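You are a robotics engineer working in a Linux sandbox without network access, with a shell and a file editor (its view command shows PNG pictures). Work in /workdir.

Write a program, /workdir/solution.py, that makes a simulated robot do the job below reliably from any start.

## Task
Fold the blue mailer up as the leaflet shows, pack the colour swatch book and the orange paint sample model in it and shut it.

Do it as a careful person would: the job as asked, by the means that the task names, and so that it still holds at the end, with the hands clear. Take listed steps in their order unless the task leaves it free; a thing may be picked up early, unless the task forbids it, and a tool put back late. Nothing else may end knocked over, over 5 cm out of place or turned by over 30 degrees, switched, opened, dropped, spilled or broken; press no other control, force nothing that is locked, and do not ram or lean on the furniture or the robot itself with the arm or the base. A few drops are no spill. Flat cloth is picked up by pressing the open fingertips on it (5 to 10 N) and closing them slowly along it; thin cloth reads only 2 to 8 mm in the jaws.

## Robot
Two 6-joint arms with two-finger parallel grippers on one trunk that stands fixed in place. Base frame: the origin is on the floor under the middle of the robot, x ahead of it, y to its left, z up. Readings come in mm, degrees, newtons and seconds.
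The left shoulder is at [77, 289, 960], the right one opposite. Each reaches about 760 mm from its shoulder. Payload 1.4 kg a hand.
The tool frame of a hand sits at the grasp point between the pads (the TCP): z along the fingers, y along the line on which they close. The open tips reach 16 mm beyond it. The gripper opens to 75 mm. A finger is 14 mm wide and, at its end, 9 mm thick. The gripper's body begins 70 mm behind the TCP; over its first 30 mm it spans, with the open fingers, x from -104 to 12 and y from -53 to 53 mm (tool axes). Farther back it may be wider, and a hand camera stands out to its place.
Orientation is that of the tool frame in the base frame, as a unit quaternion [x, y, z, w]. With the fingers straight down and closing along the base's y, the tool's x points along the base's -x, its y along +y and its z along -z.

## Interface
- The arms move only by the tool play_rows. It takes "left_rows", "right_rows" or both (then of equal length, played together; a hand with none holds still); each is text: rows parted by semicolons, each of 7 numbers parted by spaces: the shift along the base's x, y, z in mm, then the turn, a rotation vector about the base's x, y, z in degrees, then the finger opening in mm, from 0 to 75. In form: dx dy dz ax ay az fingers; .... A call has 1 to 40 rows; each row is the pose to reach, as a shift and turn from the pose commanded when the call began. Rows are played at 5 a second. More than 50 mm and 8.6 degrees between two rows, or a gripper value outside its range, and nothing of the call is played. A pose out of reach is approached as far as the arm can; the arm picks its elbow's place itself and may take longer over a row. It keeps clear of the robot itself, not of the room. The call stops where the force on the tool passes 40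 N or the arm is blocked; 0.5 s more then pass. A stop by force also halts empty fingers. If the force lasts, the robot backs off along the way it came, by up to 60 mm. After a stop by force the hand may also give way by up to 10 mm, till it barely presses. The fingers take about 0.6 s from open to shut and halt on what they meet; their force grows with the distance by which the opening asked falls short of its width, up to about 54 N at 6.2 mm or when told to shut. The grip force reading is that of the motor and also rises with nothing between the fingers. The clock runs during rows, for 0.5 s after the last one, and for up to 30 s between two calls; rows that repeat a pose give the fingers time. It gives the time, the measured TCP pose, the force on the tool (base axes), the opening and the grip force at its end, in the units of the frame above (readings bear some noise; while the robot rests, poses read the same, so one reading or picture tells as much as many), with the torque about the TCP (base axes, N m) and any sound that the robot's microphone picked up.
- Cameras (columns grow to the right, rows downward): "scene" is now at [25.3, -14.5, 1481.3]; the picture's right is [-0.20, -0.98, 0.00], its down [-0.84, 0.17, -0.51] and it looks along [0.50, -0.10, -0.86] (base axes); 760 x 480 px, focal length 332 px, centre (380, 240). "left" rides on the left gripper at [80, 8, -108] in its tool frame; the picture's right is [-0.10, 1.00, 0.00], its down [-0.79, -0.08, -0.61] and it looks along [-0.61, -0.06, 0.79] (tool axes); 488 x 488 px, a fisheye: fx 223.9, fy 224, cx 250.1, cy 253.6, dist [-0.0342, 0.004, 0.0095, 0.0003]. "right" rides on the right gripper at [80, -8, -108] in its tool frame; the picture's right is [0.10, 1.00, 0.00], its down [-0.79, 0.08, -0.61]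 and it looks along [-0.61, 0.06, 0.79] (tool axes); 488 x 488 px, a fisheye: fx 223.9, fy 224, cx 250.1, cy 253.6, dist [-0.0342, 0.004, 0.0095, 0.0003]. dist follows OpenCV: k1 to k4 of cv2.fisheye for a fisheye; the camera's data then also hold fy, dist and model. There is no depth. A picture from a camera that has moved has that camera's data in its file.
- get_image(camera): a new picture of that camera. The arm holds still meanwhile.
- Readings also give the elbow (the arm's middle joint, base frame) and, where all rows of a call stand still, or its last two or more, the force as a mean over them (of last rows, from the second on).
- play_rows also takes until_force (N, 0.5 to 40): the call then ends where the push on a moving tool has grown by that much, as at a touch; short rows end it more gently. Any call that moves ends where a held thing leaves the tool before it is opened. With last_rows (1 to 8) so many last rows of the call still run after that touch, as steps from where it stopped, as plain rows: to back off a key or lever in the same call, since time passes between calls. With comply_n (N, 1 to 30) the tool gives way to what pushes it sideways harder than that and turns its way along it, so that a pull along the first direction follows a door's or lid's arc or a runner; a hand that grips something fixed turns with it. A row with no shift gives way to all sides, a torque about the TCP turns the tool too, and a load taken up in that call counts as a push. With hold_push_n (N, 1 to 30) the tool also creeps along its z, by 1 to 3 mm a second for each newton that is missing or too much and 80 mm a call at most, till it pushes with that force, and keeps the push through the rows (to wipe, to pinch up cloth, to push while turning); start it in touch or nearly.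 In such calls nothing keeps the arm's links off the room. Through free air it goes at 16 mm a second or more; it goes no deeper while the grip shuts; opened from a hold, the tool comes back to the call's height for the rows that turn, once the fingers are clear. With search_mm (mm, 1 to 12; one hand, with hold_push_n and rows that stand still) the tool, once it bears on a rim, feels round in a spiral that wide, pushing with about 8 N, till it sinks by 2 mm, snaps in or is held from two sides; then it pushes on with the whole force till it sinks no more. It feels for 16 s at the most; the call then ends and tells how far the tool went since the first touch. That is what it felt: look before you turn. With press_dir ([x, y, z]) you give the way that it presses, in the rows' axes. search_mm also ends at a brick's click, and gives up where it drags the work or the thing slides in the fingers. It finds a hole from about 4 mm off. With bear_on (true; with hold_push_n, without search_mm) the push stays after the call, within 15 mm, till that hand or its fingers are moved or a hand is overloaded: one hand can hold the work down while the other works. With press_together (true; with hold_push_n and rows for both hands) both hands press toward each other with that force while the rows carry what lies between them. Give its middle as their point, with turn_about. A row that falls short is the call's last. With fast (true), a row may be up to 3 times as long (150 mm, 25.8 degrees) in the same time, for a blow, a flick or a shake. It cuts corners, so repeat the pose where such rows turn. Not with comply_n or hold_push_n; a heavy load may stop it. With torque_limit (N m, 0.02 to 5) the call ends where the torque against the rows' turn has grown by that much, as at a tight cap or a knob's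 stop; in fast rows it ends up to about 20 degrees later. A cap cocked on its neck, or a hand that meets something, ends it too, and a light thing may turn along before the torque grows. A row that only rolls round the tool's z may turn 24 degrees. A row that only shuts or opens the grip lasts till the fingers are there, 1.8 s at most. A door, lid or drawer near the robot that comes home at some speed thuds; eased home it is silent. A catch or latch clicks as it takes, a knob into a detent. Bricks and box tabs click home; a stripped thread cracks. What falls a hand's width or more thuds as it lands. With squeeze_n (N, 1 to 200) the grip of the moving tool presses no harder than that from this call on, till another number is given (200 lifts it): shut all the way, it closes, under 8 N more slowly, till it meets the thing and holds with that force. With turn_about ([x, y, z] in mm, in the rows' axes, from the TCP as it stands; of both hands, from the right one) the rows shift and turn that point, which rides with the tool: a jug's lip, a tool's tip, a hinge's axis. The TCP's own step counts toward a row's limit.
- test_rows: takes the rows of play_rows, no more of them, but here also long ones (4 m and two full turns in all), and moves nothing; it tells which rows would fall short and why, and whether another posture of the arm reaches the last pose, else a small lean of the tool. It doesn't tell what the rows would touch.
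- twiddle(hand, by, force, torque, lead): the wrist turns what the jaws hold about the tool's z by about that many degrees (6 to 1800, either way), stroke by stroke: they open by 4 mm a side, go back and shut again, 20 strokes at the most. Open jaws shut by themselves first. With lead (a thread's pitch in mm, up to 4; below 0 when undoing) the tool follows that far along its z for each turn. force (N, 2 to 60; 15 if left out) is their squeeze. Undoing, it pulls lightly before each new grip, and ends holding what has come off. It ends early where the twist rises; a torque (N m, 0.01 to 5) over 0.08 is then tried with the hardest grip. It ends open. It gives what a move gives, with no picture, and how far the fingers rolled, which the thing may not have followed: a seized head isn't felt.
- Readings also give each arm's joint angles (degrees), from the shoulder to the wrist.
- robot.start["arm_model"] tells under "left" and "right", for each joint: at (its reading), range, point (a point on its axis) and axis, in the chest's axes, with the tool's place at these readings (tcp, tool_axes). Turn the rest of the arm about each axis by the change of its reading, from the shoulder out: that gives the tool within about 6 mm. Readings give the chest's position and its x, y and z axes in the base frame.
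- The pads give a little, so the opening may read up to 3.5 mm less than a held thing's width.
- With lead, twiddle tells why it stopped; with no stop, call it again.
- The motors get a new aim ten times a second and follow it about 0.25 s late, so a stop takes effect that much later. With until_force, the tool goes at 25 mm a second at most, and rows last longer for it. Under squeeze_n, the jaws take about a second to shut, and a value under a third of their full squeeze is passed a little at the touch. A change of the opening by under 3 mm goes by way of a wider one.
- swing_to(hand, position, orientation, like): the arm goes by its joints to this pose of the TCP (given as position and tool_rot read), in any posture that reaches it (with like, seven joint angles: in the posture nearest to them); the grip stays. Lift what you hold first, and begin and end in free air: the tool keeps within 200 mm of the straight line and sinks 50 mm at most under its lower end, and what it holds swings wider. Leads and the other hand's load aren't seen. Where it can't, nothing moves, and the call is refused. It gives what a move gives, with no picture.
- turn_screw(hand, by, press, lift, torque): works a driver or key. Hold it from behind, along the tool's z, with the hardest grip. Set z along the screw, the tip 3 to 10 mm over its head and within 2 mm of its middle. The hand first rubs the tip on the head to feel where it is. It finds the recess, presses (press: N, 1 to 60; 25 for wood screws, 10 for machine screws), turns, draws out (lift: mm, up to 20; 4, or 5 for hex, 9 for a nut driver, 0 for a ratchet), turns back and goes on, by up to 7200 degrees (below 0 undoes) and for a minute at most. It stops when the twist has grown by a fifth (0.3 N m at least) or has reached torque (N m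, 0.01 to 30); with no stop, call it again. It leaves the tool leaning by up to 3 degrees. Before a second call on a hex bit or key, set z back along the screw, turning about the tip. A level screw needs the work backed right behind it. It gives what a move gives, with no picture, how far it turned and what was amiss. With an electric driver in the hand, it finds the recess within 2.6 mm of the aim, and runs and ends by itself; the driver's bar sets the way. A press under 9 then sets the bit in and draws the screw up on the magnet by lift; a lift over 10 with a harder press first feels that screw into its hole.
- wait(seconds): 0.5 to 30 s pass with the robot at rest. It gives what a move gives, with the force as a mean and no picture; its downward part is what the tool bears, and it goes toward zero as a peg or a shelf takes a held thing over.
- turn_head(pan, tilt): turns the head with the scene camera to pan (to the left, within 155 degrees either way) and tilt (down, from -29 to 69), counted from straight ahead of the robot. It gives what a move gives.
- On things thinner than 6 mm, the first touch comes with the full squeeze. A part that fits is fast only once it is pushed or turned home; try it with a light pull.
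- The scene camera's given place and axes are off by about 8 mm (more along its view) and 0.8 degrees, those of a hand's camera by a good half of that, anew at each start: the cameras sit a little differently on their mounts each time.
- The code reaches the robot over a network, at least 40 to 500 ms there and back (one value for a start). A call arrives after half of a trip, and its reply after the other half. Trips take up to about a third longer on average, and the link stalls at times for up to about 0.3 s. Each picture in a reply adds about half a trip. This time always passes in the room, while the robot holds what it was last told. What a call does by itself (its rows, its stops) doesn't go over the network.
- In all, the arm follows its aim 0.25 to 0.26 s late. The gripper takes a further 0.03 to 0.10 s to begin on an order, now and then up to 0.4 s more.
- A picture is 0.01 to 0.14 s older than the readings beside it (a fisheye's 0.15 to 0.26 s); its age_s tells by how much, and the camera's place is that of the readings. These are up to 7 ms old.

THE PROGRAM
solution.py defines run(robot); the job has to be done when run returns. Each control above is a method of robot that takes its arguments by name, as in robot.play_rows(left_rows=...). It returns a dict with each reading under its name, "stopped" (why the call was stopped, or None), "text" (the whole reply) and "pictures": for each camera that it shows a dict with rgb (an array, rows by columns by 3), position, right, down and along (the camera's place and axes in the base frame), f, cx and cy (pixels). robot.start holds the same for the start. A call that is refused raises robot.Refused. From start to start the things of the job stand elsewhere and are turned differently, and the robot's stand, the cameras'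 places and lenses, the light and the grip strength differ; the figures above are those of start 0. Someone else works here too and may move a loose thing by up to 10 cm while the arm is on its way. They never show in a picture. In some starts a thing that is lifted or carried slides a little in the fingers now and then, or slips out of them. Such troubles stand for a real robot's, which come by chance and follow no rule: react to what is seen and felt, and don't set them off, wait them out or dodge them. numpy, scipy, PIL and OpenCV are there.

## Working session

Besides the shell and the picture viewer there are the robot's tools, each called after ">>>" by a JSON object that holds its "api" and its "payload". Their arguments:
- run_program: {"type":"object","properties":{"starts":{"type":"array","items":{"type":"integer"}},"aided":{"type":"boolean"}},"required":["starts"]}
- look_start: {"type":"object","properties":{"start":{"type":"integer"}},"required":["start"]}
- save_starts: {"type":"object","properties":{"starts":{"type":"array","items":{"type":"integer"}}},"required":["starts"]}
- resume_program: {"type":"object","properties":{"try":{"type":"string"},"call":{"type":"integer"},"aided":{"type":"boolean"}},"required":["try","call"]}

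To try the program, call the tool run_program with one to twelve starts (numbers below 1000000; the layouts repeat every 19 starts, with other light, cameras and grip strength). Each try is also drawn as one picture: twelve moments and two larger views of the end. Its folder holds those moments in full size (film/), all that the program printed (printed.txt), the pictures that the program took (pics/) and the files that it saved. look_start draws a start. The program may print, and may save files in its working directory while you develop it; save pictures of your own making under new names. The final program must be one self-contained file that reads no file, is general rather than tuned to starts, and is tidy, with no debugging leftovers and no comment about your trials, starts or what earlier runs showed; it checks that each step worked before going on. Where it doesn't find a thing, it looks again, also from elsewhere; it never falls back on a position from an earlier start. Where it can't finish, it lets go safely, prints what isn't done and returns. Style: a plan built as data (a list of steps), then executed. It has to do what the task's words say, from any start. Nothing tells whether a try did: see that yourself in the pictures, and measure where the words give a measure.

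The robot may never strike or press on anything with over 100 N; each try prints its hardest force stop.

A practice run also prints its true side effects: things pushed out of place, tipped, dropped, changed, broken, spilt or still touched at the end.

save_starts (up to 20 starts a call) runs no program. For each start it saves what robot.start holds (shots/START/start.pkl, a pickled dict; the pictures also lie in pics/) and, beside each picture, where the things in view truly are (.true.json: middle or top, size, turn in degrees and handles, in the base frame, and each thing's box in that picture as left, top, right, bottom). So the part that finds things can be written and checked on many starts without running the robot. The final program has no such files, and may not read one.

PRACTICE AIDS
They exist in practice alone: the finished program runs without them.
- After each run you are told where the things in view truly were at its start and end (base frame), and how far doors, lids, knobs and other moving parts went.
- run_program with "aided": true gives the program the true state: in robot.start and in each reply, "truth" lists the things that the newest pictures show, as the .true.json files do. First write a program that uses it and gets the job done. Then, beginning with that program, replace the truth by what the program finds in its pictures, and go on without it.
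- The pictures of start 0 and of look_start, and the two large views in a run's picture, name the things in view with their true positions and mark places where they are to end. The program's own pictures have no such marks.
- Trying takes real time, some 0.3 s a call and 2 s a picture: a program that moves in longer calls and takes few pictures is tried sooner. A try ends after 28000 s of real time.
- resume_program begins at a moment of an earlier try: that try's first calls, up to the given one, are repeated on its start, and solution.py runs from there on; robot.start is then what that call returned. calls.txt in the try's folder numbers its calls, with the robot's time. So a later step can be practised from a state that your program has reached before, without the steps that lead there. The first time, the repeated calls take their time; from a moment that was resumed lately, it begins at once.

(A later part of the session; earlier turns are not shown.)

View /workdir/v/leaf.png

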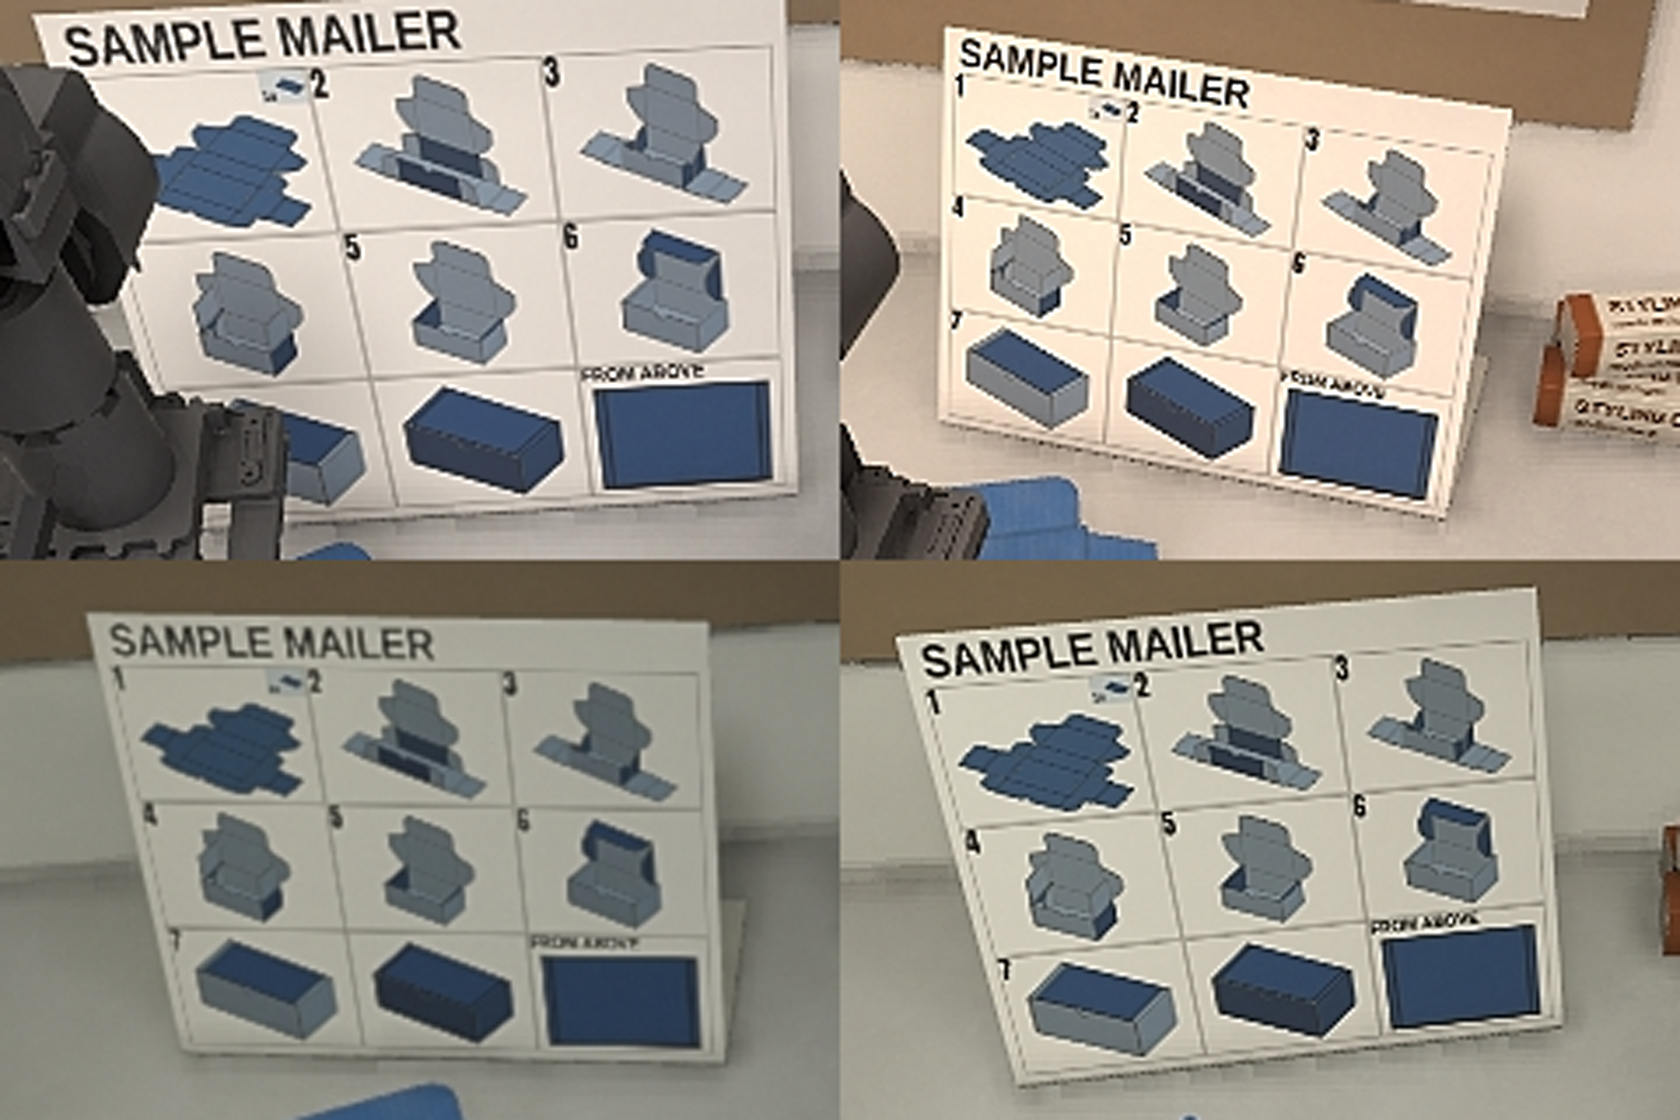

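```bash
cd /workdir && cat > solution.py <<'EOF'
import os, sys, time, numpy as np
def run(robot):
    print(os.getcwd(), os.listdir('.'), __file__)
    print([a for a in dir(robot) if not a.startswith('_')])
    print(list(robot.start.keys()))
    t=time.time()
    r=robot.play_rows(left_rows="0 0 -20 0 0 0 75;0 0 -40 0 0 0 75;0 0 -40 0 0 0 75")
    print(time.time()-t, r['text'], list(r.keys()), list(r['pictures']))
    t=time.time()
    r=robot.play_rows(left_rows="0 0 20 0 0 0 75;0 0 40 0 0 0 75;0 0 40 0 0 0 0",right_rows="0 40 0 0 0 0 75;0 80 0 0 0 0 75;0 120 0 0 0 0 75")
    print(time.time()-t, r['text'], list(r['pictures']))
    t=time.time()
    r=robot.test_rows(left_rows="0 0 20 0 0 0 75;400 0 40 0 0 0 75")
    print(time.time()-t, r)
    t=time.time()
    r=robot.get_image(camera='left')
    print(time.time()-t, r['text'], list(r.keys()), list(r['pictures']))
    print(r.get('truth'))
    t=time.time()
    r=robot.turn_head(pan=0,tilt=60)
    print(time.time()-t, r['text'], list(r['pictures']))
    t=time.time()
    r=robot.swing_to(hand='right',position=[330,-250,950],orientation=[0,1,0,0])
    print(time.time()-t, r['text'], list(r['pictures']))
    t=time.time()
    r=robot.wait(seconds=5)
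    print(time.time()-t, r['text'], list(r['pictures']))
    import inspect
    for n in ['play_rows','get_image','swing_to']:
        f=getattr(robot,n); print(n, f.__doc__)
EOF
```

```text
(no output)
```

>>> {"api": "run_program", "payload": {"starts": [16], "aided": true}}

```text
start 16: the program ran to its end; ended at 11 s after 7 calls; force stops 0; side effects: none; picture: runs/002_start16/film.png
truly, at the start (base frame, mm): blue mailer middle [379.0, 108.0, 741.0], turned -80.0 degrees; colour swatch book middle [533.0, -203.0, 752.0], turned 93.0 degrees; blue mailer inside top [383.0, 108.0, 743.0], turned -80.0 degrees; orange paint sample model middle [609.0, -196.0, 753.0], turned 98.0 degrees; blue mailer front wall middle [299.0, 93.0, 741.0], turned to 0.0 degrees (shut 90.0, open 0.0); blue mailer left front ear middle [281.0, 199.0, 741.0], turned to -0.0 degrees (shut 90.0, open 0.0); blue mailer left outer wall middle [358.0, 225.0, 741.0], turned to -0.0 degrees (shut 90.0, open 0.0); blue mailer right front ear middle [319.0, -12.0, 741.0], turned to -0.0 degrees (shut 90.0, open 0.0); blue mailer left wall top middle [353.0, 258.0, 741.0], turned to -0.0 degrees (shut 90.0, open 0.0); blue mailer back wall middle [460.0, 122.0, 741.0], turned to -0.0 degrees (shut 90.0, open 0.0); blue mailer right outer wall middle [400.0, -10.0, 741.0], turned to -0.0 degrees (shut 90.0, open 0.0); blue mailer left back ear middle [440.0, 227.0, 741.0], turned to 0.0 degrees (shut 90.0, open 0.0); blue mailer left inner wall middle [347.0, 290.0, 741.0], turned to -0.0 degrees (shut 90.0, open 0.0); blue mailer right wall top middle [406.0, -43.0, 741.0], turned to -0.0 degrees (shut 90.0, open 0.0); blue mailer right back ear middle [477.0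, 16.0, 741.0], turned to 0.0 degrees (shut 90.0, open 0.0); blue mailer right inner wall middle [412.0, -75.0, 741.0], turned to -0.0 degrees (shut 90.0, open 0.0)
truly, at the end (base frame, mm): blue mailer middle [379.0, 108.0, 741.0], turned -80.0 degrees; colour swatch book middle [533.0, -203.0, 752.0], turned 93.0 degrees; blue mailer inside top [383.0, 108.0, 743.0], turned -80.0 degrees; orange paint sample model middle [609.0, -196.0, 753.0], turned 98.0 degrees; blue mailer front wall middle [299.0, 93.0, 741.0], turned to 0.0 degrees (shut 90.0, open 0.0); blue mailer left front ear middle [281.0, 199.0, 741.0], turned to -0.0 degrees (shut 90.0, open 0.0); blue mailer left outer wall middle [358.0, 225.0, 741.0], turned to -0.0 degrees (shut 90.0, open 0.0); blue mailer right front ear middle [319.0, -12.0, 741.0], turned to -0.0 degrees (shut 90.0, open 0.0); blue mailer left wall top middle [353.0, 258.0, 741.0], turned to -0.0 degrees (shut 90.0, open 0.0); blue mailer back wall middle [460.0, 122.0, 741.0], turned to -0.0 degrees (shut 90.0, open 0.0); blue mailer right outer wall middle [400.0, -10.0, 741.0], turned to -0.0 degrees (shut 90.0, open 0.0); blue mailer left back ear middle [440.0, 227.0, 741.0], turned to 0.0 degrees (shut 90.0, open 0.0); blue mailer left inner wall middle [347.0, 290.0, 741.0], turned to -0.0 degrees (shut 90.0, open 0.0); blue mailer right wall top middle [406.0, -43.0, 741.0], turned to -0.0 degrees (shut 90.0, open 0.0); blue mailer right inner wall middle [412.0, -75.0, 741.0], turned to -0.0 degrees (shut 90.0, open 0.0); blue mailer right back ear middle [477.0, 16.0, 741.0], turned to 0.0 degrees (shut 90.0, open 0.0)
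truly, parts that move: blue mailer front wall turns from 90 (shut) to 0 (open) degrees: 0 at the start, 0 to 0 on the way, 0 at the end; blue mailer left front ear turns from 90 (shut) to 0 (open) degrees: -0 at the start, -0 to -0 on the way, -0 at the end; blue mailer left outer wall turns from 90 (shut) to 0 (open) degrees: -0 at the start, -0 to -0 on the way, -0 at the end; blue mailer right front ear turns from 90 (shut) to 0 (open) degrees: -0 at the start, -0 to -0 on the way, -0 at the end; blue mailer left wall top turns from 90 (shut) to 0 (open) degrees: -0 at the start, -0 to -0 on the way, -0 at the end; blue mailer back wall turns from 90 (shut) to 0 (open) degrees: -0 at the start, -0 to -0 on the way, -0 at the end; blue mailer right outer wall turns from 90 (shut) to 0 (open) degrees: -0 at the start, -0 to -0 on the way, -0 at the end; blue mailer left back ear turns from 90 (shut) to 0 (open) degrees: 0 at the start, 0 to 0 on the way, 0 at the end
 wall', 'centre': [412.0, -75.0, 741.0], 'handles': [[416.0, -97.0, 741.0]], 'moves': 'turns', 'axis': [-0.98, -0.18, 0.0], 'pivot': [407.0, -46.0, 741.0], 'now': -0.0, 'shut_open': [90.0, 0.0]}]
1.2649214267730713 t: 4.5
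left_position: [314.0, 119.5, 951.4]
left_tool_rot: [-0.001, 1.0, 0.003, 0.002]
left_force: [-0.9, 0.1, -0.2]
left_torque: [-0.03, 0.03, -0.01]
left_opening: 0.0
left_finger_force: 38.6
left_joint angles: [31.3, 17.0, 0.0, 91.5, 71.6, 90.3, 31.5]
left_elbow: [144.1, 250.1, 1215.3]
right_position: [321.7, -413.5, 951.6]
right_tool_rot: [0.0, 1.0, -0.004, 0.0]
right_force: [1.1, -0.8, -0.3]
right_torque: [0.01, -0.03, 0.01]
right_opening: 74.8
right_finger_force: 0.1
right_joint angles: [-20.2, 11.9, 0.0, 97.9, 70.0, 90.3, -20.2]
right_elbow: [131.0, -325.4, 1220.3]
chest position: [-0.0, -0.2, 960.1]
chest axes: [[1.0, 0.0, 0.0], [0.0, 1.0, 0.0], [0.0, 0.0, 1.0]]
head pan, tilt: [0.1, 60.0] []
1.328368902206421 t: 5.6
left_position: [314.1, 119.6, 951.5]
left_tool_rot: [-0.001, 1.0, 0.003, 0.002]
left_force: [-0.5, -0.3, -0.8]
left_torque: [-0.05, -0.02, 0.0]
left_opening: 0.0
left_finger_force: 39.3
left_joint angles: [31.3, 16.9, 0.0, 91.5, 71.5, 90.3, 31.4]
left_elbow: [144.1, 250.1, 1215.3]
right_position: [332.2, -250.7, 949.1]
right_tool_rot: [-0.001, 1.0, 0.003, 0.002]
right_force: [0.4, -0.7, 0.1]
right_torque: [-0.03, -0.03, 0.03]
right_opening: 74.8
right_finger_force: 0.0
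right_joint angles: [8.7, 10.6, 0.0, 99.9, 69.2, 89.7, 8.6]
right_elbow: [127.1, -291.3, 1217.9]
chest position: [-0.0, -0.2, 960.1]
chest axes: [[1.0, 0.0, 0.0], [0.0, 1.0, 0.0], [0.0, 0.0, 1.0]]
head pan, tilt: [0.1, 60.0] []
5.263781785964966 t: 11.2
left_position: [314.2, 119.4, 951.6]
left_tool_rot: [-0.001, 1.0, 0.003, 0.002]
left_force: [-1.9, -0.2, -0.2]
left_mean force: [-0.66, 0.4, -0.69]
left_torque: [-0.01, -0.01, -0.03]
left_opening: 0.0
left_finger_force: 38.7
left_joint angles: [31.3, 17.0, 0.0, 91.5, 71.6, 90.3, 31.5]
left_elbow: [144.1, 250.1, 1215.3]
right_position: [331.7, -249.7, 949.1]
right_tool_rot: [-0.002, 1.0, 0.003, 0.001]
right_force: [2.1, 0.9, 1.2]
right_mean force: [1.08, -0.09, 0.28]
right_torque: [-0.02, -0.02, 0.01]
right_opening: 74.8
right_finger_force: 0.0
right_joint angles: [8.9, 10.6, 0.0, 100.0, 69.2, 89.7, 8.7]
right_elbow: [126.6, -287.7, 1218.3]
chest position: [-0.0, -0.2, 960.1]
chest axes: [[1.0, 0.0, 0.0], [0.0, 1.0, 0.0], [0.0, 0.0, 1.0]]
head pan, tilt: [0.1, 60.0] []
play_rows None
get_image None
swing_to None
```

```bash
cd /workdir && ls -R runs/002_start16 && cut -c1-400 runs/002_start16/printed.txt | head -90; cat runs/002_start16/calls.txt
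```

```text
runs/002_start16:
calls.txt
film
film.png
pics
printed.txt
solution.py

runs/002_start16/film:
00_0s.png
01_0s.png
02_6s.png
03_6s.png
04_6s.png
05_6s.png
06_11s.png
07_11s.png
08_11s.png
09_11s.png
10_11s.png
11_11s.png

runs/002_start16/pics:
000_left.json
000_left.png
000_right.json
000_right.png
000_scene.json
000_scene.png
004_left.json
004_left.png
/workdir/runs/002_start16 ['.link', 'solution.py', 'printed.txt', 'pics'] solution.py
['Refused', 'start']
['stopped', 'text', 't', 'left_position', 'left_tool_rot', 'left_force', 'left_torque', 'left_opening', 'left_finger_force', 'left_joint angles', 'left_elbow', 'right_position', 'right_tool_rot', 'right_force', 'right_torque', 'right_opening', 'right_finger_force', 'right_joint angles', 'right_elbow', 'chest position', 'chest axes', 'head pan, tilt', 'truth', 'pictures', 'arm_model']
1.348379135131836 t: 1.2
left_position: [314.5, 118.2, 915.8]
left_tool_rot: [0.0, 1.0, 0.001, 0.004]
left_force: [0.1, 0.5, 0.6]
left_torque: [0.06, -0.01, 0.02]
left_opening: 74.8
left_finger_force: 0.0
left_joint angles: [31.5, 18.0, 0.0, 98.3, 63.3, 90.3, 31.5]
left_elbow: [146.1, 246.6, 1213.2]
right_position: [321.6, -534.7, 953.2]
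right_tool_rot: [0.001, 1.0, -0.007, 0.001]
right_force: [-0.1, -0.5, 0.5]
right_torque: [-0.02, 0.02, 0.04]
right_opening: 74.8
right_finger_force: 0.1
right_joint angles: [-37.3, 24.8, 0.0, 80.4, 74.3, 90.6, -37.1]
right_elbow: [163.0, -381.7, 1199.2]
left joints allow a turn about the tool's z of: [160.0, -80.0]
chest position: [-0.0, -0.2, 960.1]
chest axes: [[1.0, 0.0, 0.0], [0.0, 1.0, 0.0], [0.0, 0.0, 1.0]]
head pan, tilt: [15.5, 68.8] ['stopped', 'text', 't', 'left_position', 'left_tool_rot', 'left_force', 'left_torque', 'left_opening', 'left_finger_force', 'left_joint angles', 'left_elbow', 'right_position', 'right_tool_rot', 'right_force', 'right_torque', 'right_opening', 'right_finger_force', 'right_joint angles', 'right_elbow', "left joints allow a turn about the tool's z of", 'chest position', 
2.0223612785339355 t: 2.9
left_position: [314.0, 119.5, 951.4]
left_tool_rot: [-0.001, 1.0, 0.003, 0.001]
left_force: [-0.5, 0.9, -0.4]
left_torque: [-0.02, -0.03, 0.0]
left_opening: 0.0
left_finger_force: 39.2
left_joint angles: [31.3, 17.0, 0.0, 91.5, 71.6, 90.3, 31.5]
left_elbow: [144.1, 250.1, 1215.3]
right_position: [321.8, -413.5, 951.6]
right_tool_rot: [0.0, 1.0, -0.004, 0.0]
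right_force: [0.9, -0.4, 1.2]
right_torque: [0.02, 0.0, 0.02]
right_opening: 74.8
right_finger_force: 0.1
right_joint angles: [-20.2, 11.9, 0.0, 97.9, 70.0, 90.3, -20.2]
right_elbow: [131.0, -325.4, 1220.3]
left joints allow a turn about the tool's z of: [160.0, -90.0]
right joints allow a turn about the tool's z of: [140.0, -100.0]
chest position: [-0.0, -0.2, 960.1]
chest axes: [[1.0, 0.0, 0.0], [0.0, 1.0, 0.0], [0.0, 0.0, 1.0]]
head pan, tilt: [15.5, 68.8] []
0.4303407669067383 {'stopped': None, 'text': 'left hand would fall short: row 2 (row 2: joint 4 at its end (1 is at the shoulder); short by 302.0 mm and 0.0 degrees; no clear posture reaches the last pose from here)', 'left hand would fall short': 'row 2 (row 2: joint 4 at its end (1 is at the shoulder); short by 302.0 mm and 0.0 degrees; no clear posture reaches the last pose from here)', 'truth'
1.7046685218811035 taken ['stopped', 'text', 'taken', 'truth', 'pictures'] ['left']
[{'name': 'blue mailer', 'centre': [379.0, 108.0, 741.0], 'size': [176.0, 103.0, 3.0], 'yaw': -80.0, 'tilt': 0, 'foot_top_z': [740.0, 743.0]}, {'name': 'colour swatch book', 'centre': [533.0, -203.0, 752.0], 'size': [115.0, 36.0, 16.0], 'yaw': 93.0, 'tilt': 0, 'foot_top_z': [744.0, 760.0]}, {'name': 'blue mailer inside', 'top': [383.0, 108.0, 743.0], 'size': [132.0, 76.0], 'yaw': -80.0}, {'name': 
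1.2649214267730713 t: 4.5
left_position: [314.0, 119.5, 951.4]
left_tool_rot: [-0.001, 1.0, 0.003, 0.002]
left_force: [-0.9, 0.1, -0.2]
left_torque: [-0.03, 0.03, -0.01]
left_opening: 0.0
left_finger_force: 38.6
left_joint angles: [31.3, 17.0, 0.0, 91.5, 71.6, 90.3, 31.5]
left_elbow: [144.1, 250.1, 1215.3]
right_position: [321.7, -413.5, 951.6]
right_tool_rot: [0.0, 1.0, -0.004, 0.0]
right_force: [1.1, -0.8, -0.3]
right_torque: [0.01, -0.03, 0.01]
right_opening: 74.8
right_finger_force: 0.1
right_joint angles: [-20.2, 11.9, 0.0, 97.9, 70.0, 90.3, -20.2]
right_elbow: [131.0, -325.4, 1220.3]
chest position: [-0.0, -0.2, 960.1]
chest axes: [[1.0, 0.0, 0.0], [0.0, 1.0, 0.0], [0.0, 0.0, 1.0]]
head pan, tilt: [0.1, 60.0] []
1.328368902206421 t: 5.6
left_position: [314.1, 119.6, 951.5]
left_tool_rot: [-0.001, 1.0, 0.003, 0.002]
left_force: [-0.5, -0.3, -0.8]
left_torque: [-0.05, -0.02, 0.0]
left_opening: 0.0
left_finger_force: 39.3
left_joint angles: [31.3, 16.9, 0.0, 91.5, 71.5, 90.3, 31.4]
left_elbow: [144.1, 250.1, 1215.3]
right_position: [332.2, -250.7, 949.1]
right_tool_rot: [-0.001, 1.0, 0.003, 0.002]
right_force: [0.4, -0.7, 0.1]
right_torque: [-0.03, -0.03, 0.03]
right_opening: 74.8
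right_finger_force: 0.0
right_joint angles: [8.7, 10.6, 0.0, 99.9, 69.2, 89.7, 8.6]
right_elbow: [127.1, -291.3, 1217.9]
chest position: [-0.0, -0.2, 960.1]
chest axes: [[1.0, 0.0, 0.0], [0.0, 1.0, 0.0], [0.0, 0.0, 1.0]]
head pan, tilt: [0.1, 60.0] []
5.263781785964966 t: 11.2
1 1.2 s play_rows
2 2.9 s play_rows
3 3.0 s test_rows
4 3.1 s get_image
5 4.5 s turn_head
6 5.6 s swing_to
7 11.2 s wait
```

View /workdir/runs/002_start16/film.png

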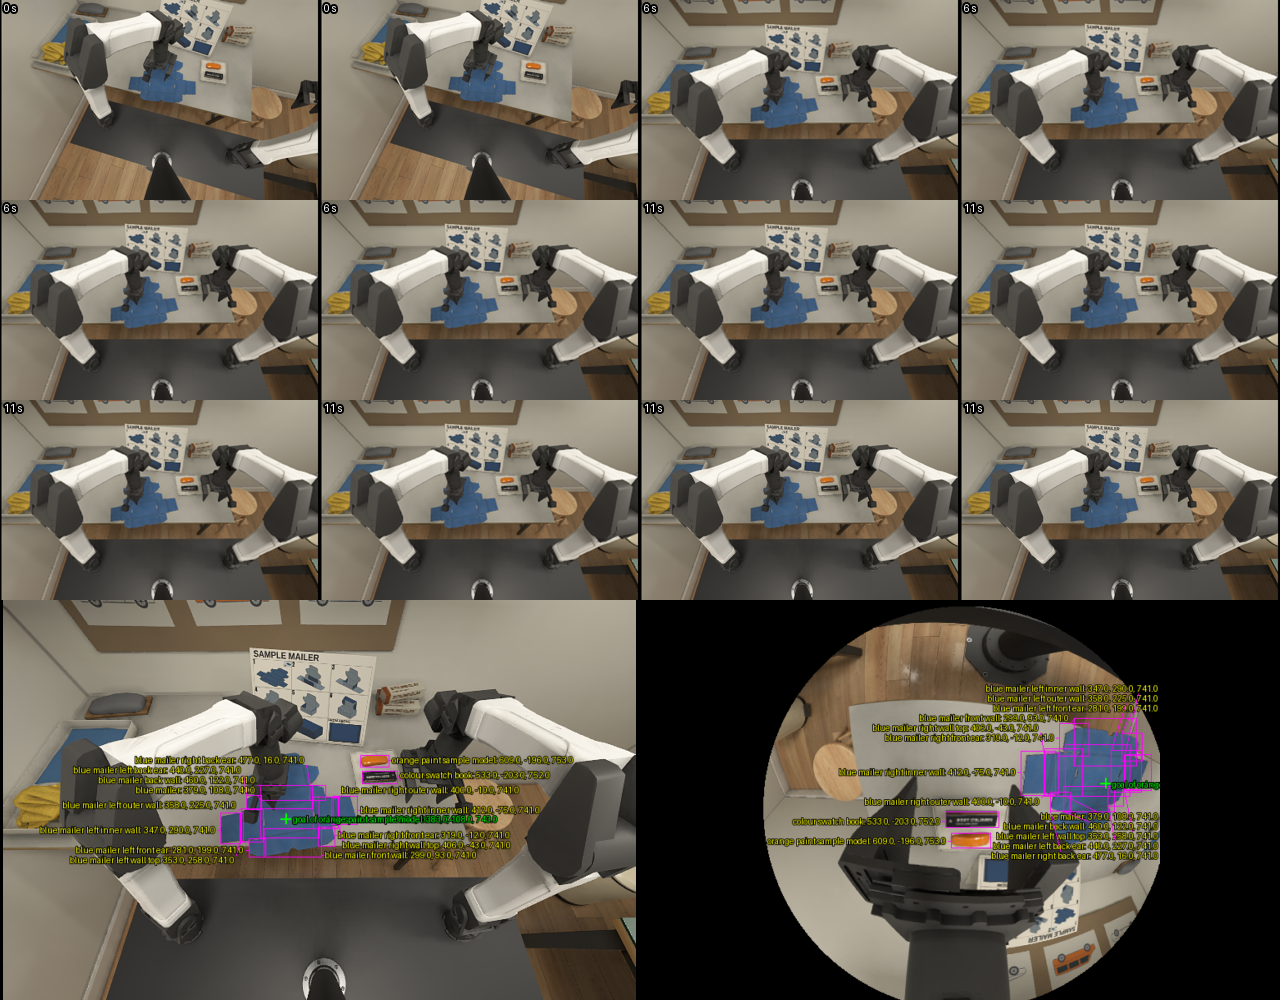

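```bash
cd /workdir && cat > /tmp/k.py <<'EOF'
import pickle, numpy as np
np.set_printoptions(precision=2,suppress=True,linewidth=200)
for i in [0,1,3,8]:
    s=pickle.load(open(f'shots/{i}/start.pkl','rb'))
    for h in ['left','right']:
        m=s['arm_model'][h]; P=np.array(m['point']);A=np.array(m['axis']);R=np.array(m['tool_axes']).T;t=np.array(m['tcp'])
        # intersection of axes 5, 6
        a=np.linalg.lstsq(np.c_[A[5],-A[6]],P[6]-P[5],rcond=None)[0]; W=P[5]+a[0]*A[5]
        rad=np.array([*(P[1]-P[0])[:2],0]);r0=np.linalg.norm(rad);rad/=r0
        e=P[3]-P[1];f=P[4]-P[3];g=W-P[4]
        ang=lambda v:np.degrees(np.arctan2(v@rad,v[2]))
        q=m['at']
        print(h,q,R.T@(W-t),r0,np.linalg.norm(e),np.linalg.norm(f),np.linalg.norm(g),ang(e)-q[1],ang(f)-q[1]-q[3],ang(g)%360-q[1]-q[3]-q[4],np.degrees(np.arctan2(rad[1],rad[0])), t+[0,0,960]-s[h+'_position'], (W-P[0])@np.cross([0,0,1],rad))
    print({c:(p['f'],p['cx'],p['cy'],p.get('dist')) for c,p in s['pictures'].items()})
    from scipy.spatial.transform import Rotation as Rot
    for h in ['left','right']:
        p=s['pictures'][h]; R=Rot.from_quat(s[h+'_tool_rot']).as_matrix()
        print(R.T@(p['position']-s[h+'_position']),R.T@p['right'],R.T@p['along'])
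EOF
python3 /tmp/k.py
```

```text
left [32.09, 17.57, 0.0, 90.22, 71.8, 89.73, 31.9] [ -43.98    0.01 -166.37] 19.949185447030178 264.02064313231267 252.22309569109646 73.9863738308272 0.0027124814095564886 -13.765905334034983 -0.03231292910804484 -32.09671540412571 [ 0.1  0.  -0.1] 0.013535463761144229
right [-41.03, 4.61, 0.0, 101.11, 73.79, 90.3, -40.94] [ -44.07    0.   -166.25] 19.990497742677654 263.9523062979371 252.27019245245762 74.03894522707014 -0.004364346386320328 -13.766381441058982 -0.0349645122058746 -40.94326213870518 [0.4 0.1 0.1] -0.4144078804351068
{'scene': (332.1, 380.0, 240.0, None), 'right': (223.9, 250.1, 253.6, array([-0.03,  0.  ,  0.01,  0.  ])), 'left': (223.9, 250.1, 253.6, array([-0.03,  0.  ,  0.01,  0.  ]))}
[  79.21    8.14 -107.37] [-0.1  1.   0. ] [-0.61 -0.06  0.79]
[  79.75   -6.73 -108.37] [0.1 1.  0. ] [-0.61  0.06  0.79]
left [-47.59, 3.39, 0.0, 102.73, 73.35, 90.68, -47.54] [ -44.09   -0.01 -166.26] 20.032224040280706 263.9597507196883 252.26830954362853 74.07005570576408 -0.007849023405756217 -13.779988388165748 0.0020972874110185558 47.63011266335761 [-0.4  0.  -0.1] -0.23586595995561765
right [45.48, 19.72, 0.0, 87.4, 72.75, 89.7, 45.21] [ -44.01   -0.03 -166.31] 20.012246250733583 263.9900566309269 252.2436322288434 73.98710110295428 0.004941620913097466 -13.756317926533157 0.023522878265310965 45.60735300480955 [0.  0.1 0. ] -0.833726655226684
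{'scene': (302.7, 380.0, 240.0, None), 'right': (223.9, 250.1, 253.6, array([-0.03,  0.  ,  0.01,  0.  ])), 'left': (223.9, 250.1, 253.6, array([-0.03,  0.  ,  0.01,  0.  ]))}
[  79.62    7.51 -107.45] [-0.1  1.  -0. ] [-0.61 -0.06  0.79]
[  79.35   -7.33 -108.19] [0.1 1.  0. ] [-0.61  0.06  0.79]
left [4.77, -1.19, 0.0, 98.25, 83.0, 89.66, 4.67] [ -44.     -0.01 -166.31] 19.972481067709143 263.95571598281407 252.19645120421504 74.0605313222552 0.012777211174999081 -13.777412027688527 -0.0234096849112575 -4.882759563833023 [-0.2  0.2  0. ] 0.5365529695097493
right [-14.6, 6.93, 0.0, 104.37, 68.78, 90.54, -14.35] [ -44.03   -0.   -166.24] 20.033971149025852 264.02776369162393 252.24712089536325 74.04484420829185 -0.0021397065194195264 -13.759850344285013 0.04627255127363128 -14.452428251092975 [0.2 0.3 0. ] -0.7404937838945926
{'scene': (371.2, 380.0, 240.0, None), 'right': (223.9, 250.1, 253.6, array([-0.03,  0.  ,  0.01,  0.  ])), 'left': (223.9, 250.1, 253.6, array([-0.03,  0.  ,  0.01,  0.  ]))}
[  80.03    8.2  -107.29] [-0.1  1.   0. ] [-0.61 -0.06  0.79]
[  80.79   -8.25 -108.32] [0.1 1.  0. ] [-0.61  0.06  0.79]
left [9.87, 5.31, 0.0, 90.14, 84.43, 90.25, 9.79] [ -43.99   -0.01 -166.29] 20.00849819451725 264.03414551909754 252.23720978475794 73.98715675595189 0.002341525519086396 -13.747294298182553 0.0405429336340859 -10.074332730102766 [ 0.  -0.1 -0.1] 1.0557998398424076
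right [-20.92, 5.98, 0.0, 93.45, 80.33, 90.7, -20.8] [ -43.94   -0.07 -166.36] 20.002499843769538 264.0365315633426 252.196451204215 73.9707328470962 -0.0005689392544958594 -13.750659826777067 -0.02605175511908442 -20.790725274414775 [ 0.2  0.2 -0.1] -0.6909058513276278
{'scene': (303.0, 380.0, 240.0, None), 'right': (223.9, 250.1, 253.6, array([-0.03,  0.  ,  0.01,  0.  ])), 'left': (223.9, 250.1, 253.6, array([-0.03,  0.  ,  0.01,  0.  ]))}
[  79.29    7.47 -107.39] [-0.1  1.   0. ] [-0.61 -0.06  0.79]
[  79.69   -6.66 -108.23] [0.1 1.  0. ] [-0.61  0.06  0.79]
```

```bash
cd /workdir && cat > lib.py <<'EOF'
"""development helpers"""
import numpy as np, cv2, pickle, json
from scipy.spatial.transform import Rotation as Rot
np.set_printoptions(precision=1,suppress=True,linewidth=200)
A=np.array
DOWN=A([[-1.,0,0],[0,1,0],[0,0,-1]])
def rot(axis,deg):
    axis=A(axis,float); return Rot.from_rotvec(axis/np.linalg.norm(axis)*np.radians(deg)).as_matrix()
def Rz(d): return rot([0,0,1],d)
def Rx(d): return rot([1,0,0],d)
def Ry(d): return rot([0,1,0],d)
def rv(R): return np.degrees(Rot.from_matrix(R).as_rotvec())
def unit(v): v=A(v,float); return v/np.linalg.norm(v)
SIDE={'left':1,'right':-1}
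LIM=A([[-148,173],[-88,118],[2,175],[-88,88],[2,178],[-118,118]],float)
WR=A([-44,0,-166.3])
def fk(h,q,links=False):
    s=SIDE[h]; az=-s*q[0]; B=Rz(az); o=A([60,300.*s,960])
    d=lambda a:B@A([np.sin(np.radians(a)),0,np.cos(np.radians(a))])
    sh=o+B@A([20,0,0]); el=sh+264*d(q[1]); w4=el+252.24*d(q[1]+q[2]-13.77); p=q[1]+q[2]+q[3]; W=w4+74*d(p)
    R=B@Ry(p-180)@Rx(q[4]-90)@Rz(s*q[5])@DOWN
    t=W-R@WR
    return (t,R,[sh,el,w4,W]) if links else (t,R)
def ik(h,t,R):
    s=SIDE[h]; W=A(t)+R@WR; v=W-A([60,300.*s,960]); az=np.degrees(np.arctan2(v[1],v[0]))
    M=Rz(-az)@R@DOWN
    a,b,c=Rot.from_matrix(M).as_euler('YXZ',degrees=True)
    p=a+180
    r=np.hypot(v[0],v[1])-20-74*np.sin(np.radians(p)); z=v[2]-74*np.cos(np.radians(p))
    D=np.hypot(r,z); cs=(D*D-264**2-252.24**2)/(2*264*252.24)
    if cs>1: return None
    e=np.arccos(cs); q2=np.degrees(np.arctan2(r,z)-np.arctan2(252.24*np.sin(e),264+252.24*np.cos(e))); q3=np.degrees(e)+13.77
    return A([-s*az,q2,q3,p-q2-q3,b+90,s*c])
def margin(h,t,R):
    q=ik(h,t,R)
    if q is None: return -99
    return min(np.min(np.minimum(q-LIM[:,0],LIM[:,1]-q)),q[2]-30)
def project(p,P):
    P=np.atleast_2d(P)-p['position']; x=P@p['right'];y=P@p['down'];z=P@p['along']
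    if p.get('model')=='fisheye':
        r=np.hypot(x,y)+1e-9; th=np.arctan2(r,z); k=p['dist']; t2=th*th
        d=th*(1+t2*(k[0]+t2*(k[1]+t2*(k[2]+t2*k[3]))))/r
        return np.c_[p['cx']+p['f']*d*x,p['cy']+p['fy']*d*y]
    return np.c_[p['cx']+p['f']*x/z,p['cy']+p['f']*y/z]
def rays(p,uv):
    uv=np.atleast_2d(uv).astype(float); x=(uv[:,0]-p['cx'])/p['f']; y=(uv[:,1]-p['cy'])/p.get('fy',p['f'])
    if p.get('model')=='fisheye':
        d=np.hypot(x,y)+1e-9; th=d.copy(); k=p['dist']
        for _ in range(8):
            t2=th*th; th=d/(1+t2*(k[0]+t2*(k[1]+t2*(k[2]+t2*k[3]))))
        v=np.c_[np.sin(th)*x/d,np.sin(th)*y/d,np.cos(th)]
    else: v=np.c_[x,y,np.ones_like(x)]; v/=np.linalg.norm(v,axis=1)[:,None]
    return v@A([p['right'],p['down'],p['along']])
def onplane(p,uv,z):
    d=rays(p,uv); return p['position']+d*((z-p['position'][2])/d[:,2])[:,None]
def loadpic(path):
    p=json.load(open(path.replace('.png','.json')))
    for k in ['position','right','down','along','dist']:
        if k in p: p[k]=A(p[k],float)
    p['rgb']=cv2.imread(path)[:,:,::-1].copy(); return p
def jq(r,h): q=r[h+'_joint angles']; return A([q[0],q[1],q[3],q[4],q[5],q[6]])
class Bot:
    def __init__(s,robot,state=None):
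        s.robot=robot; s.r=robot.start; s.truth={}; s.log=[]
        s.cmd={h:[A(s.r[h+'_position'],float),Rot.from_quat(s.r[h+'_tool_rot']).as_matrix(),float(np.clip(s.r[h+'_opening'],0,75))] for h in SIDE} if h_in(s.r) else None
        s.n=0; s.note(s.r)
    def note(s,r):
        for t in r.get('truth') or []: s.truth[t['name'].replace('blue mailer ','')]=t
        if h_in(r): s.r=r
    def call(s,name,**k):
        r=getattr(s.robot,name)(**k); s.n+=1; s.note(r); s.log.append((name,k,{a:b for a,b in r.items()},{h:[np.copy(x) for x in c] for h,c in s.cmd.items()})); return r
    def save(s): pickle.dump(s.log,open('log.pkl','wb'))
    def pos(s,h): return A(s.r[h+'_position'],float)
    def R(s,h): return Rot.from_quat(s.r[h+'_tool_rot']).as_matrix()
    def F(s,h): return A(s.r.get(h+'_mean force',s.r[h+'_force']),float)
    def swing(s,h,p,R):
        q=ik(h,p,R); k={}
        if q is not None: k['like']=[float(x) for x in np.insert(q,2,0)]
        r=s.call('swing_to',hand=h,position=[float(x) for x in p],orientation=[float(x) for x in Rot.from_matrix(R).as_quat()],**k); s.cmd[h][:2]=[A(p,float),R]; return r
    def expand(s,h,pts,mm,deg):
        out=[]; p0,R0,g0=s.cmd[h]
        for w in pts:
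            p,R,g=(list(w)+[None,None])[:3]
            p=p0 if p is None else A(p,float); R=R0 if R is None else R; g=g0 if g is None else g
            v=rv(R@R0.T); n=max(1,int(np.ceil(max(np.linalg.norm(p-p0)/mm,np.linalg.norm(v)/deg)-1e-6)))
            for i in range(1,n+1):
                f=i/n; out.append((p0+(p-p0)*f,Rot.from_rotvec(np.radians(v*f)).as_matrix()@R0,g0+(g-g0)*f))
            p0,R0,g0=p,R,g
        return out
    def move(s,mm=40,deg=8,**k):
        rows={h:s.expand(h,k.pop(h),mm,deg) for h in SIDE if h in k}
        n=max(len(v) for v in rows.values())
        for v in rows.values(): v+= [v[-1]]*(n-len(v))
        for i in range(0,n,40):
            kk={}
            for h,v in rows.items():
                p0,R0,_=s.cmd[h]
                kk[h+'_rows']=';'.join(' '.join('%.2f'%x for x in [*(p-p0),*rv(R@R0.T),g]) for p,R,g in v[i:i+40])
                s.cmd[h]=list(v[i:i+40][-1])
            r=s.call('play_rows',**kk,**k)
            if r['stopped']:
                print('   stopped:',r['stopped'])
                for h in rows: s.cmd[h][:2]=[s.pos(h),s.R(h)]
                break
        ex={a:b for a,b in r.items() if not any(a.startswith(x) for x in ['left_','right_','chest','head','t','pictures','stopped','left joints','right joints'])}
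        if ex: print('   extra',ex)
        return r
    def pic(s,c): return s.call('get_image',camera=c)['pictures'][c]
    def show(s,h,tag=''):
        print('%3d t%.0f'%(s.n,s.r['t']),tag,h,'pos',s.pos(h),'err',s.pos(h)-s.cmd[h][0],rv(s.R(h)@s.cmd[h][1].T),'F',s.F(h),'op',s.r[h+'_opening'])
    def frame(s):
        m=s.truth['blue mailer']; return A([*m['centre'][:2],740.]),Rz(m['yaw'])
    def angles(s):
        ab=lambda n:''.join(w[0] for w in n.split()).upper()
        return ' '.join('%s=%.0f'%(ab(n),t['now']) for n,t in sorted(s.truth.items()) if 'now' in t and abs(t['now'])>.6)
def h_in(r): return 'left_position' in r
EOF
python3 - <<'EOF'
from lib import *
for i in [0,1,3]:
    s=pickle.load(open(f'shots/{i}/start.pkl','rb'))
    for h in SIDE:
        R=Rot.from_quat(s[h+'_tool_rot']).as_matrix()
        print(jq(s,h),ik(h,s[h+'_position'],R),fk(h,jq(s,h))[0]-s[h+'_position'],rv(fk(h,jq(s,h))[1]@R.T))
EOF
cat > solution.py <<'EOF'
import sys; sys.path.insert(0,'/workdir')
from lib import *
def run(robot):
    b=Bot(robot); c,B=b.frame()
    b.call('turn_head',pan=0,tilt=60)
    L=lambda x,y,z:c+B@A([x,y,z])
    b.swing('right',[300,-350,950],DOWN)
    b.move(left=[([250,420,950],DOWN,0)],right=[(None,None,0)]); b.pic('scene')
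    # camera looking straight down: tool pitched
    for (x,y,z,pitch,yaw) in [(0,60,200,25,0),(0,0,120,25,0),(-130,0,100,25,0),(120,0,100,20,0),(0,160,100,20,0),(0,-60,80,25,0),(0,-60,60,0,0),(0,0,60,0,0)]:
        R=Rz(yaw)@Ry(pitch)@DOWN; p=L(x,y,z)
        print(margin('left',p,R),ik('left',p,R))
        b.move(left=[(p,R,75 if z>70 else 0)]); b.show('left'); b.pic('left')
    # leaflet
    b.move(left=[([500,0,900],Rz(-20)@Ry(-30)@DOWN,75)]); b.pic('left')
    b.move(left=[([350,60,900],DOWN,0)],right=[([400,-70,880],Rz(90)@Ry(-30)@DOWN,75)]); b.show('right'); b.pic('right'); b.pic('scene')
    b.move(left=[([350,60,900],Rz(-90)@DOWN,40)]); b.pic('right')
    b.move(left=[([380,40,900],Rz(-90)@Ry(-30)@DOWN,20)],right=[([400,-90,900],DOWN,0)]); b.pic('left'); b.pic('scene')
    b.save()
EOF
```

```text
[32.1 17.6 90.2 71.8 89.7 31.9] [32.2 17.6 90.2 71.9 89.8 31.9] [ 0.1 -0.1 -0.1] [-0.1  0.   0. ]
[-41.    4.6 101.1  73.8  90.3 -40.9] [-41.2   4.6 101.2  73.8  89.8 -41.1] [ 1.7  1.6 -0.1] [ 0.4 -0.3  0. ]
[-47.6   3.4 102.7  73.4  90.7 -47.5] [-47.6   3.4 102.6  73.4  90.6 -47.6] [-0.5 -0.   0. ] [0.  0.1 0.1]
[45.5 19.7 87.4 72.8 89.7 45.2] [45.5 19.7 87.5 72.7 90.3 45.2] [ 1.  -1.2 -0.1] [-0.5 -0.4  0.1]
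[ 4.8 -1.2 98.2 83.  89.7  4.7] [ 4.8 -1.1 98.2 83.  89.6  4.7] [-0.   0.1  0.3] [ 0.  -0.1  0. ]
[-14.6   6.9 104.4  68.8  90.5 -14.4] [-14.7   6.9 104.4  68.8  89.5 -14.3] [ 0.8  3.2 -0.2] [ 1.  -0.3  0.1]
```

>>> {"api": "run_program", "payload": {"starts": [16], "aided": true}}

```text
start 16: the program ran to its end; ended at 30 s after 30 calls; force stops 0; side effects: none; picture: runs/003_start16/film.png
truly, at the start (base frame, mm): blue mailer middle [379.0, 108.0, 741.0], turned -80.0 degrees; colour swatch book middle [533.0, -203.0, 752.0], turned 93.0 degrees; blue mailer inside top [383.0, 108.0, 743.0], turned -80.0 degrees; orange paint sample model middle [609.0, -196.0, 753.0], turned 98.0 degrees; blue mailer front wall middle [299.0, 93.0, 741.0], turned to 0.0 degrees (shut 90.0, open 0.0); blue mailer left front ear middle [281.0, 199.0, 741.0], turned to -0.0 degrees (shut 90.0, open 0.0); blue mailer left outer wall middle [358.0, 225.0, 741.0], turned to -0.0 degrees (shut 90.0, open 0.0); blue mailer right front ear middle [319.0, -12.0, 741.0], turned to -0.0 degrees (shut 90.0, open 0.0); blue mailer left wall top middle [353.0, 258.0, 741.0], turned to -0.0 degrees (shut 90.0, open 0.0); blue mailer back wall middle [460.0, 122.0, 741.0], turned to -0.0 degrees (shut 90.0, open 0.0); blue mailer right outer wall middle [400.0, -10.0, 741.0], turned to -0.0 degrees (shut 90.0, open 0.0); blue mailer left back ear middle [440.0, 227.0, 741.0], turned to 0.0 degrees (shut 90.0, open 0.0); blue mailer left inner wall middle [347.0, 290.0, 741.0], turned to -0.0 degrees (shut 90.0, open 0.0); blue mailer right wall top middle [406.0, -43.0, 741.0], turned to -0.0 degrees (shut 90.0, open 0.0); blue mailer right back ear middle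 [477.0, 16.0, 741.0], turned to 0.0 degrees (shut 90.0, open 0.0); blue mailer right inner wall middle [412.0, -75.0, 741.0], turned to -0.0 degrees (shut 90.0, open 0.0)
truly, at the end (base frame, mm): blue mailer middle [379.0, 108.0, 741.0], turned -80.0 degrees; colour swatch book middle [533.0, -203.0, 752.0], turned 93.0 degrees; blue mailer inside top [383.0, 108.0, 743.0], turned -80.0 degrees; orange paint sample model middle [609.0, -196.0, 753.0], turned 98.0 degrees; blue mailer right inner wall middle [412.0, -75.0, 741.0], turned to -0.0 degrees (shut 90.0, open 0.0); blue mailer right wall top middle [406.0, -43.0, 741.0], turned to -0.0 degrees (shut 90.0, open 0.0); blue mailer front wall middle [299.0, 93.0, 741.0], turned to 0.0 degrees (shut 90.0, open 0.0); blue mailer left front ear middle [281.0, 199.0, 741.0], turned to -0.0 degrees (shut 90.0, open 0.0); blue mailer right outer wall middle [400.0, -10.0, 741.0], turned to -0.0 degrees (shut 90.0, open 0.0); blue mailer left outer wall middle [358.0, 225.0, 741.0], turned to -0.0 degrees (shut 90.0, open 0.0); blue mailer right front ear middle [319.0, -12.0, 741.0], turned to -0.0 degrees (shut 90.0, open 0.0); blue mailer left wall top middle [353.0, 258.0, 741.0], turned to -0.0 degrees (shut 90.0, open 0.0); blue mailer right back ear middle [477.0, 16.0, 741.0], turned to 0.0 degrees (shut 90.0, open 0.0); blue mailer left inner wall middle [347.0, 290.0, 741.0], turned to -0.0 degrees (shut 90.0, open 0.0); blue mailer back wall middle [460.0, 122.0, 741.0], turned to -0.0 degrees (shut 90.0, open 0.0); blue mailer left back ear middle [440.0, 227.0, 741.0], turned to 0.0 degrees (shut 90.0, open 0.0)
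truly, parts that move: blue mailer front wall turns from 90 (shut) to 0 (open) degrees: 0 at the start, 0 to 0 on the way, 0 at the end; blue mailer left front ear turns from 90 (shut) to 0 (open) degrees: -0 at the start, -0 to -0 on the way, -0 at the end; blue mailer left outer wall turns from 90 (shut) to 0 (open) degrees: -0 at the start, -0 to -0 on the way, -0 at the end; blue mailer right front ear turns from 90 (shut) to 0 (open) degrees: -0 at the start, -0 to -0 on the way, -0 at the end; blue mailer left wall top turns from 90 (shut) to 0 (open) degrees: -0 at the start, -0 to -0 on the way, -0 at the end; blue mailer back wall turns from 90 (shut) to 0 (open) degrees: -0 at the start, -0 to -0 on the way, -0 at the end; blue mailer right outer wall turns from 90 (shut) to 0 (open) degrees: -0 at the start, -0 to -0 on the way, -0 at the end; blue mailer left back ear turns from 90 (shut) to 0 (open) degrees: 0 at the start, 0 to 0 on the way, 0 at the end
-99 None
   extra {'left hand out of reach, approached as far as the arm can': 'row 6 (row 6: joint 4 at its end (1 is at the shoulder); short by 11.0 mm and 1.0 degrees)'}
  5 t7  left pos [367.8 229.  940.3] err [-70.3 110.6   0.3] [-0.  -9.5 -0.1] F [-5.   1.7 -1.4] op 50.4
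-4.136195508264322 [24.1 60.1 50.8 92.1 80.1 22.1]
  7 t8  left pos [310.4 216.6 860.9] err [-68.6 108.6   0.9] [ 0.2 -8.9  0.1] F [0.8 0.3 0.3] op 74.9
10.892473641897524 [ 8.9 46.6 81.  77.1 86.2  8.1]
  9 t10  left pos [289.  344.6 845.3] err [-67.4 108.6   5.3] [-0.  -8.9  0.4] F [2.6 0.3 0.5] op 74.9
-99 None
 11 t12  left pos [329.2 101.2 842.8] err [-70.6 111.4   2.8] [-0.1 -9.6 -0.1] F [-2.8  2.2  0. ] op 74.9
-99 None
 13 t14  left pos [466.  242.7 844.1] err [-70.6 106.9   4.1] [-0.3 -9.4  0.2] F [-6.   0.3 -0.4] op 74.9
15.112438512437222 [28.7 50.  79.3 72.9 78.3 26.4]
 15 t16  left pos [252.5 207.6 821.2] err [-67.4 110.    1.2] [ 0.3 -9.5 -0.2] F [ 2.1  0.  -0.9] op 74.9
46.722749170986106 [ 33.7  31.6 107.1  41.3  90.   33.7]
 17 t17  left pos [250.8 207.3 802. ] err [-69.1 109.7   2. ] [-0.2 -8.9  0.2] F [1.1 0.  0.9] op 0.0
40.65696553459668 [27.9 40.  92.6 47.3 90.  27.9]
 19 t18  left pos [308.  218.2 801.7] err [-71.  110.2   1.7] [-0.1 -9.6  0.2] F [-3.  -0.7  0.2] op 0.0
 23 t23  right pos [399.7 -72.8 880.8] err [-0.3 -2.8  0.8] [-0.3  0.4 -0.5] F [ 0.9  0.1 -0.2] op 74.9
```

```bash
cd /workdir && cat > mont.py <<'EOF'
import sys,glob,cv2,numpy as np,os
# usage: mont.py run cols scale pattern...
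run=sorted(glob.glob('/workdir/runs/*'))[-1] if sys.argv[1]=='-' else glob.glob('/workdir/runs/'+sys.argv[1]+'*')[0]
cols=int(sys.argv[2]); sc=float(sys.argv[3]); fs=[]
crop=os.environ.get('CROP')
for p in sys.argv[4:]: fs+=sorted(glob.glob(run+'/'+(p if '/' in p else 'pics/'+p)+'.png'))
ims=[]
for f in fs:
    im=cv2.imread(f)
    if crop and im.shape[1]!=488: a=list(map(int,crop.split(','))); im=im[a[1]:a[3],a[0]:a[2]]; im=cv2.resize(im,None,fx=488/im.shape[0],fy=488/im.shape[0],interpolation=cv2.INTER_CUBIC)
    im=cv2.resize(im,None,fx=sc,fy=sc,interpolation=cv2.INTER_CUBIC if sc>1 else cv2.INTER_AREA); cv2.putText(im,os.path.basename(f)[:-4],(4,16),0,.55,(0,255,255),2); ims.append(im)
H=max(i.shape[0] for i in ims);W=max(i.shape[1] for i in ims); rows=-(-len(ims)//cols)
o=np.zeros((rows*H,cols*W,3),np.uint8)
for k,i in enumerate(ims): o[k//cols*H:k//cols*H+i.shape[0],k%cols*W:k%cols*W+i.shape[1]]=i
cv2.imwrite('/workdir/v/m.png',o); print(run,len(fs),o.shape)
EOF
python3 mont.py - 4 0.9 '0[0-2][1-9]_left' '0[12]0_left' '02*_right'
```

```text
/workdir/runs/003_start16 10 (1317, 1756, 3)
```

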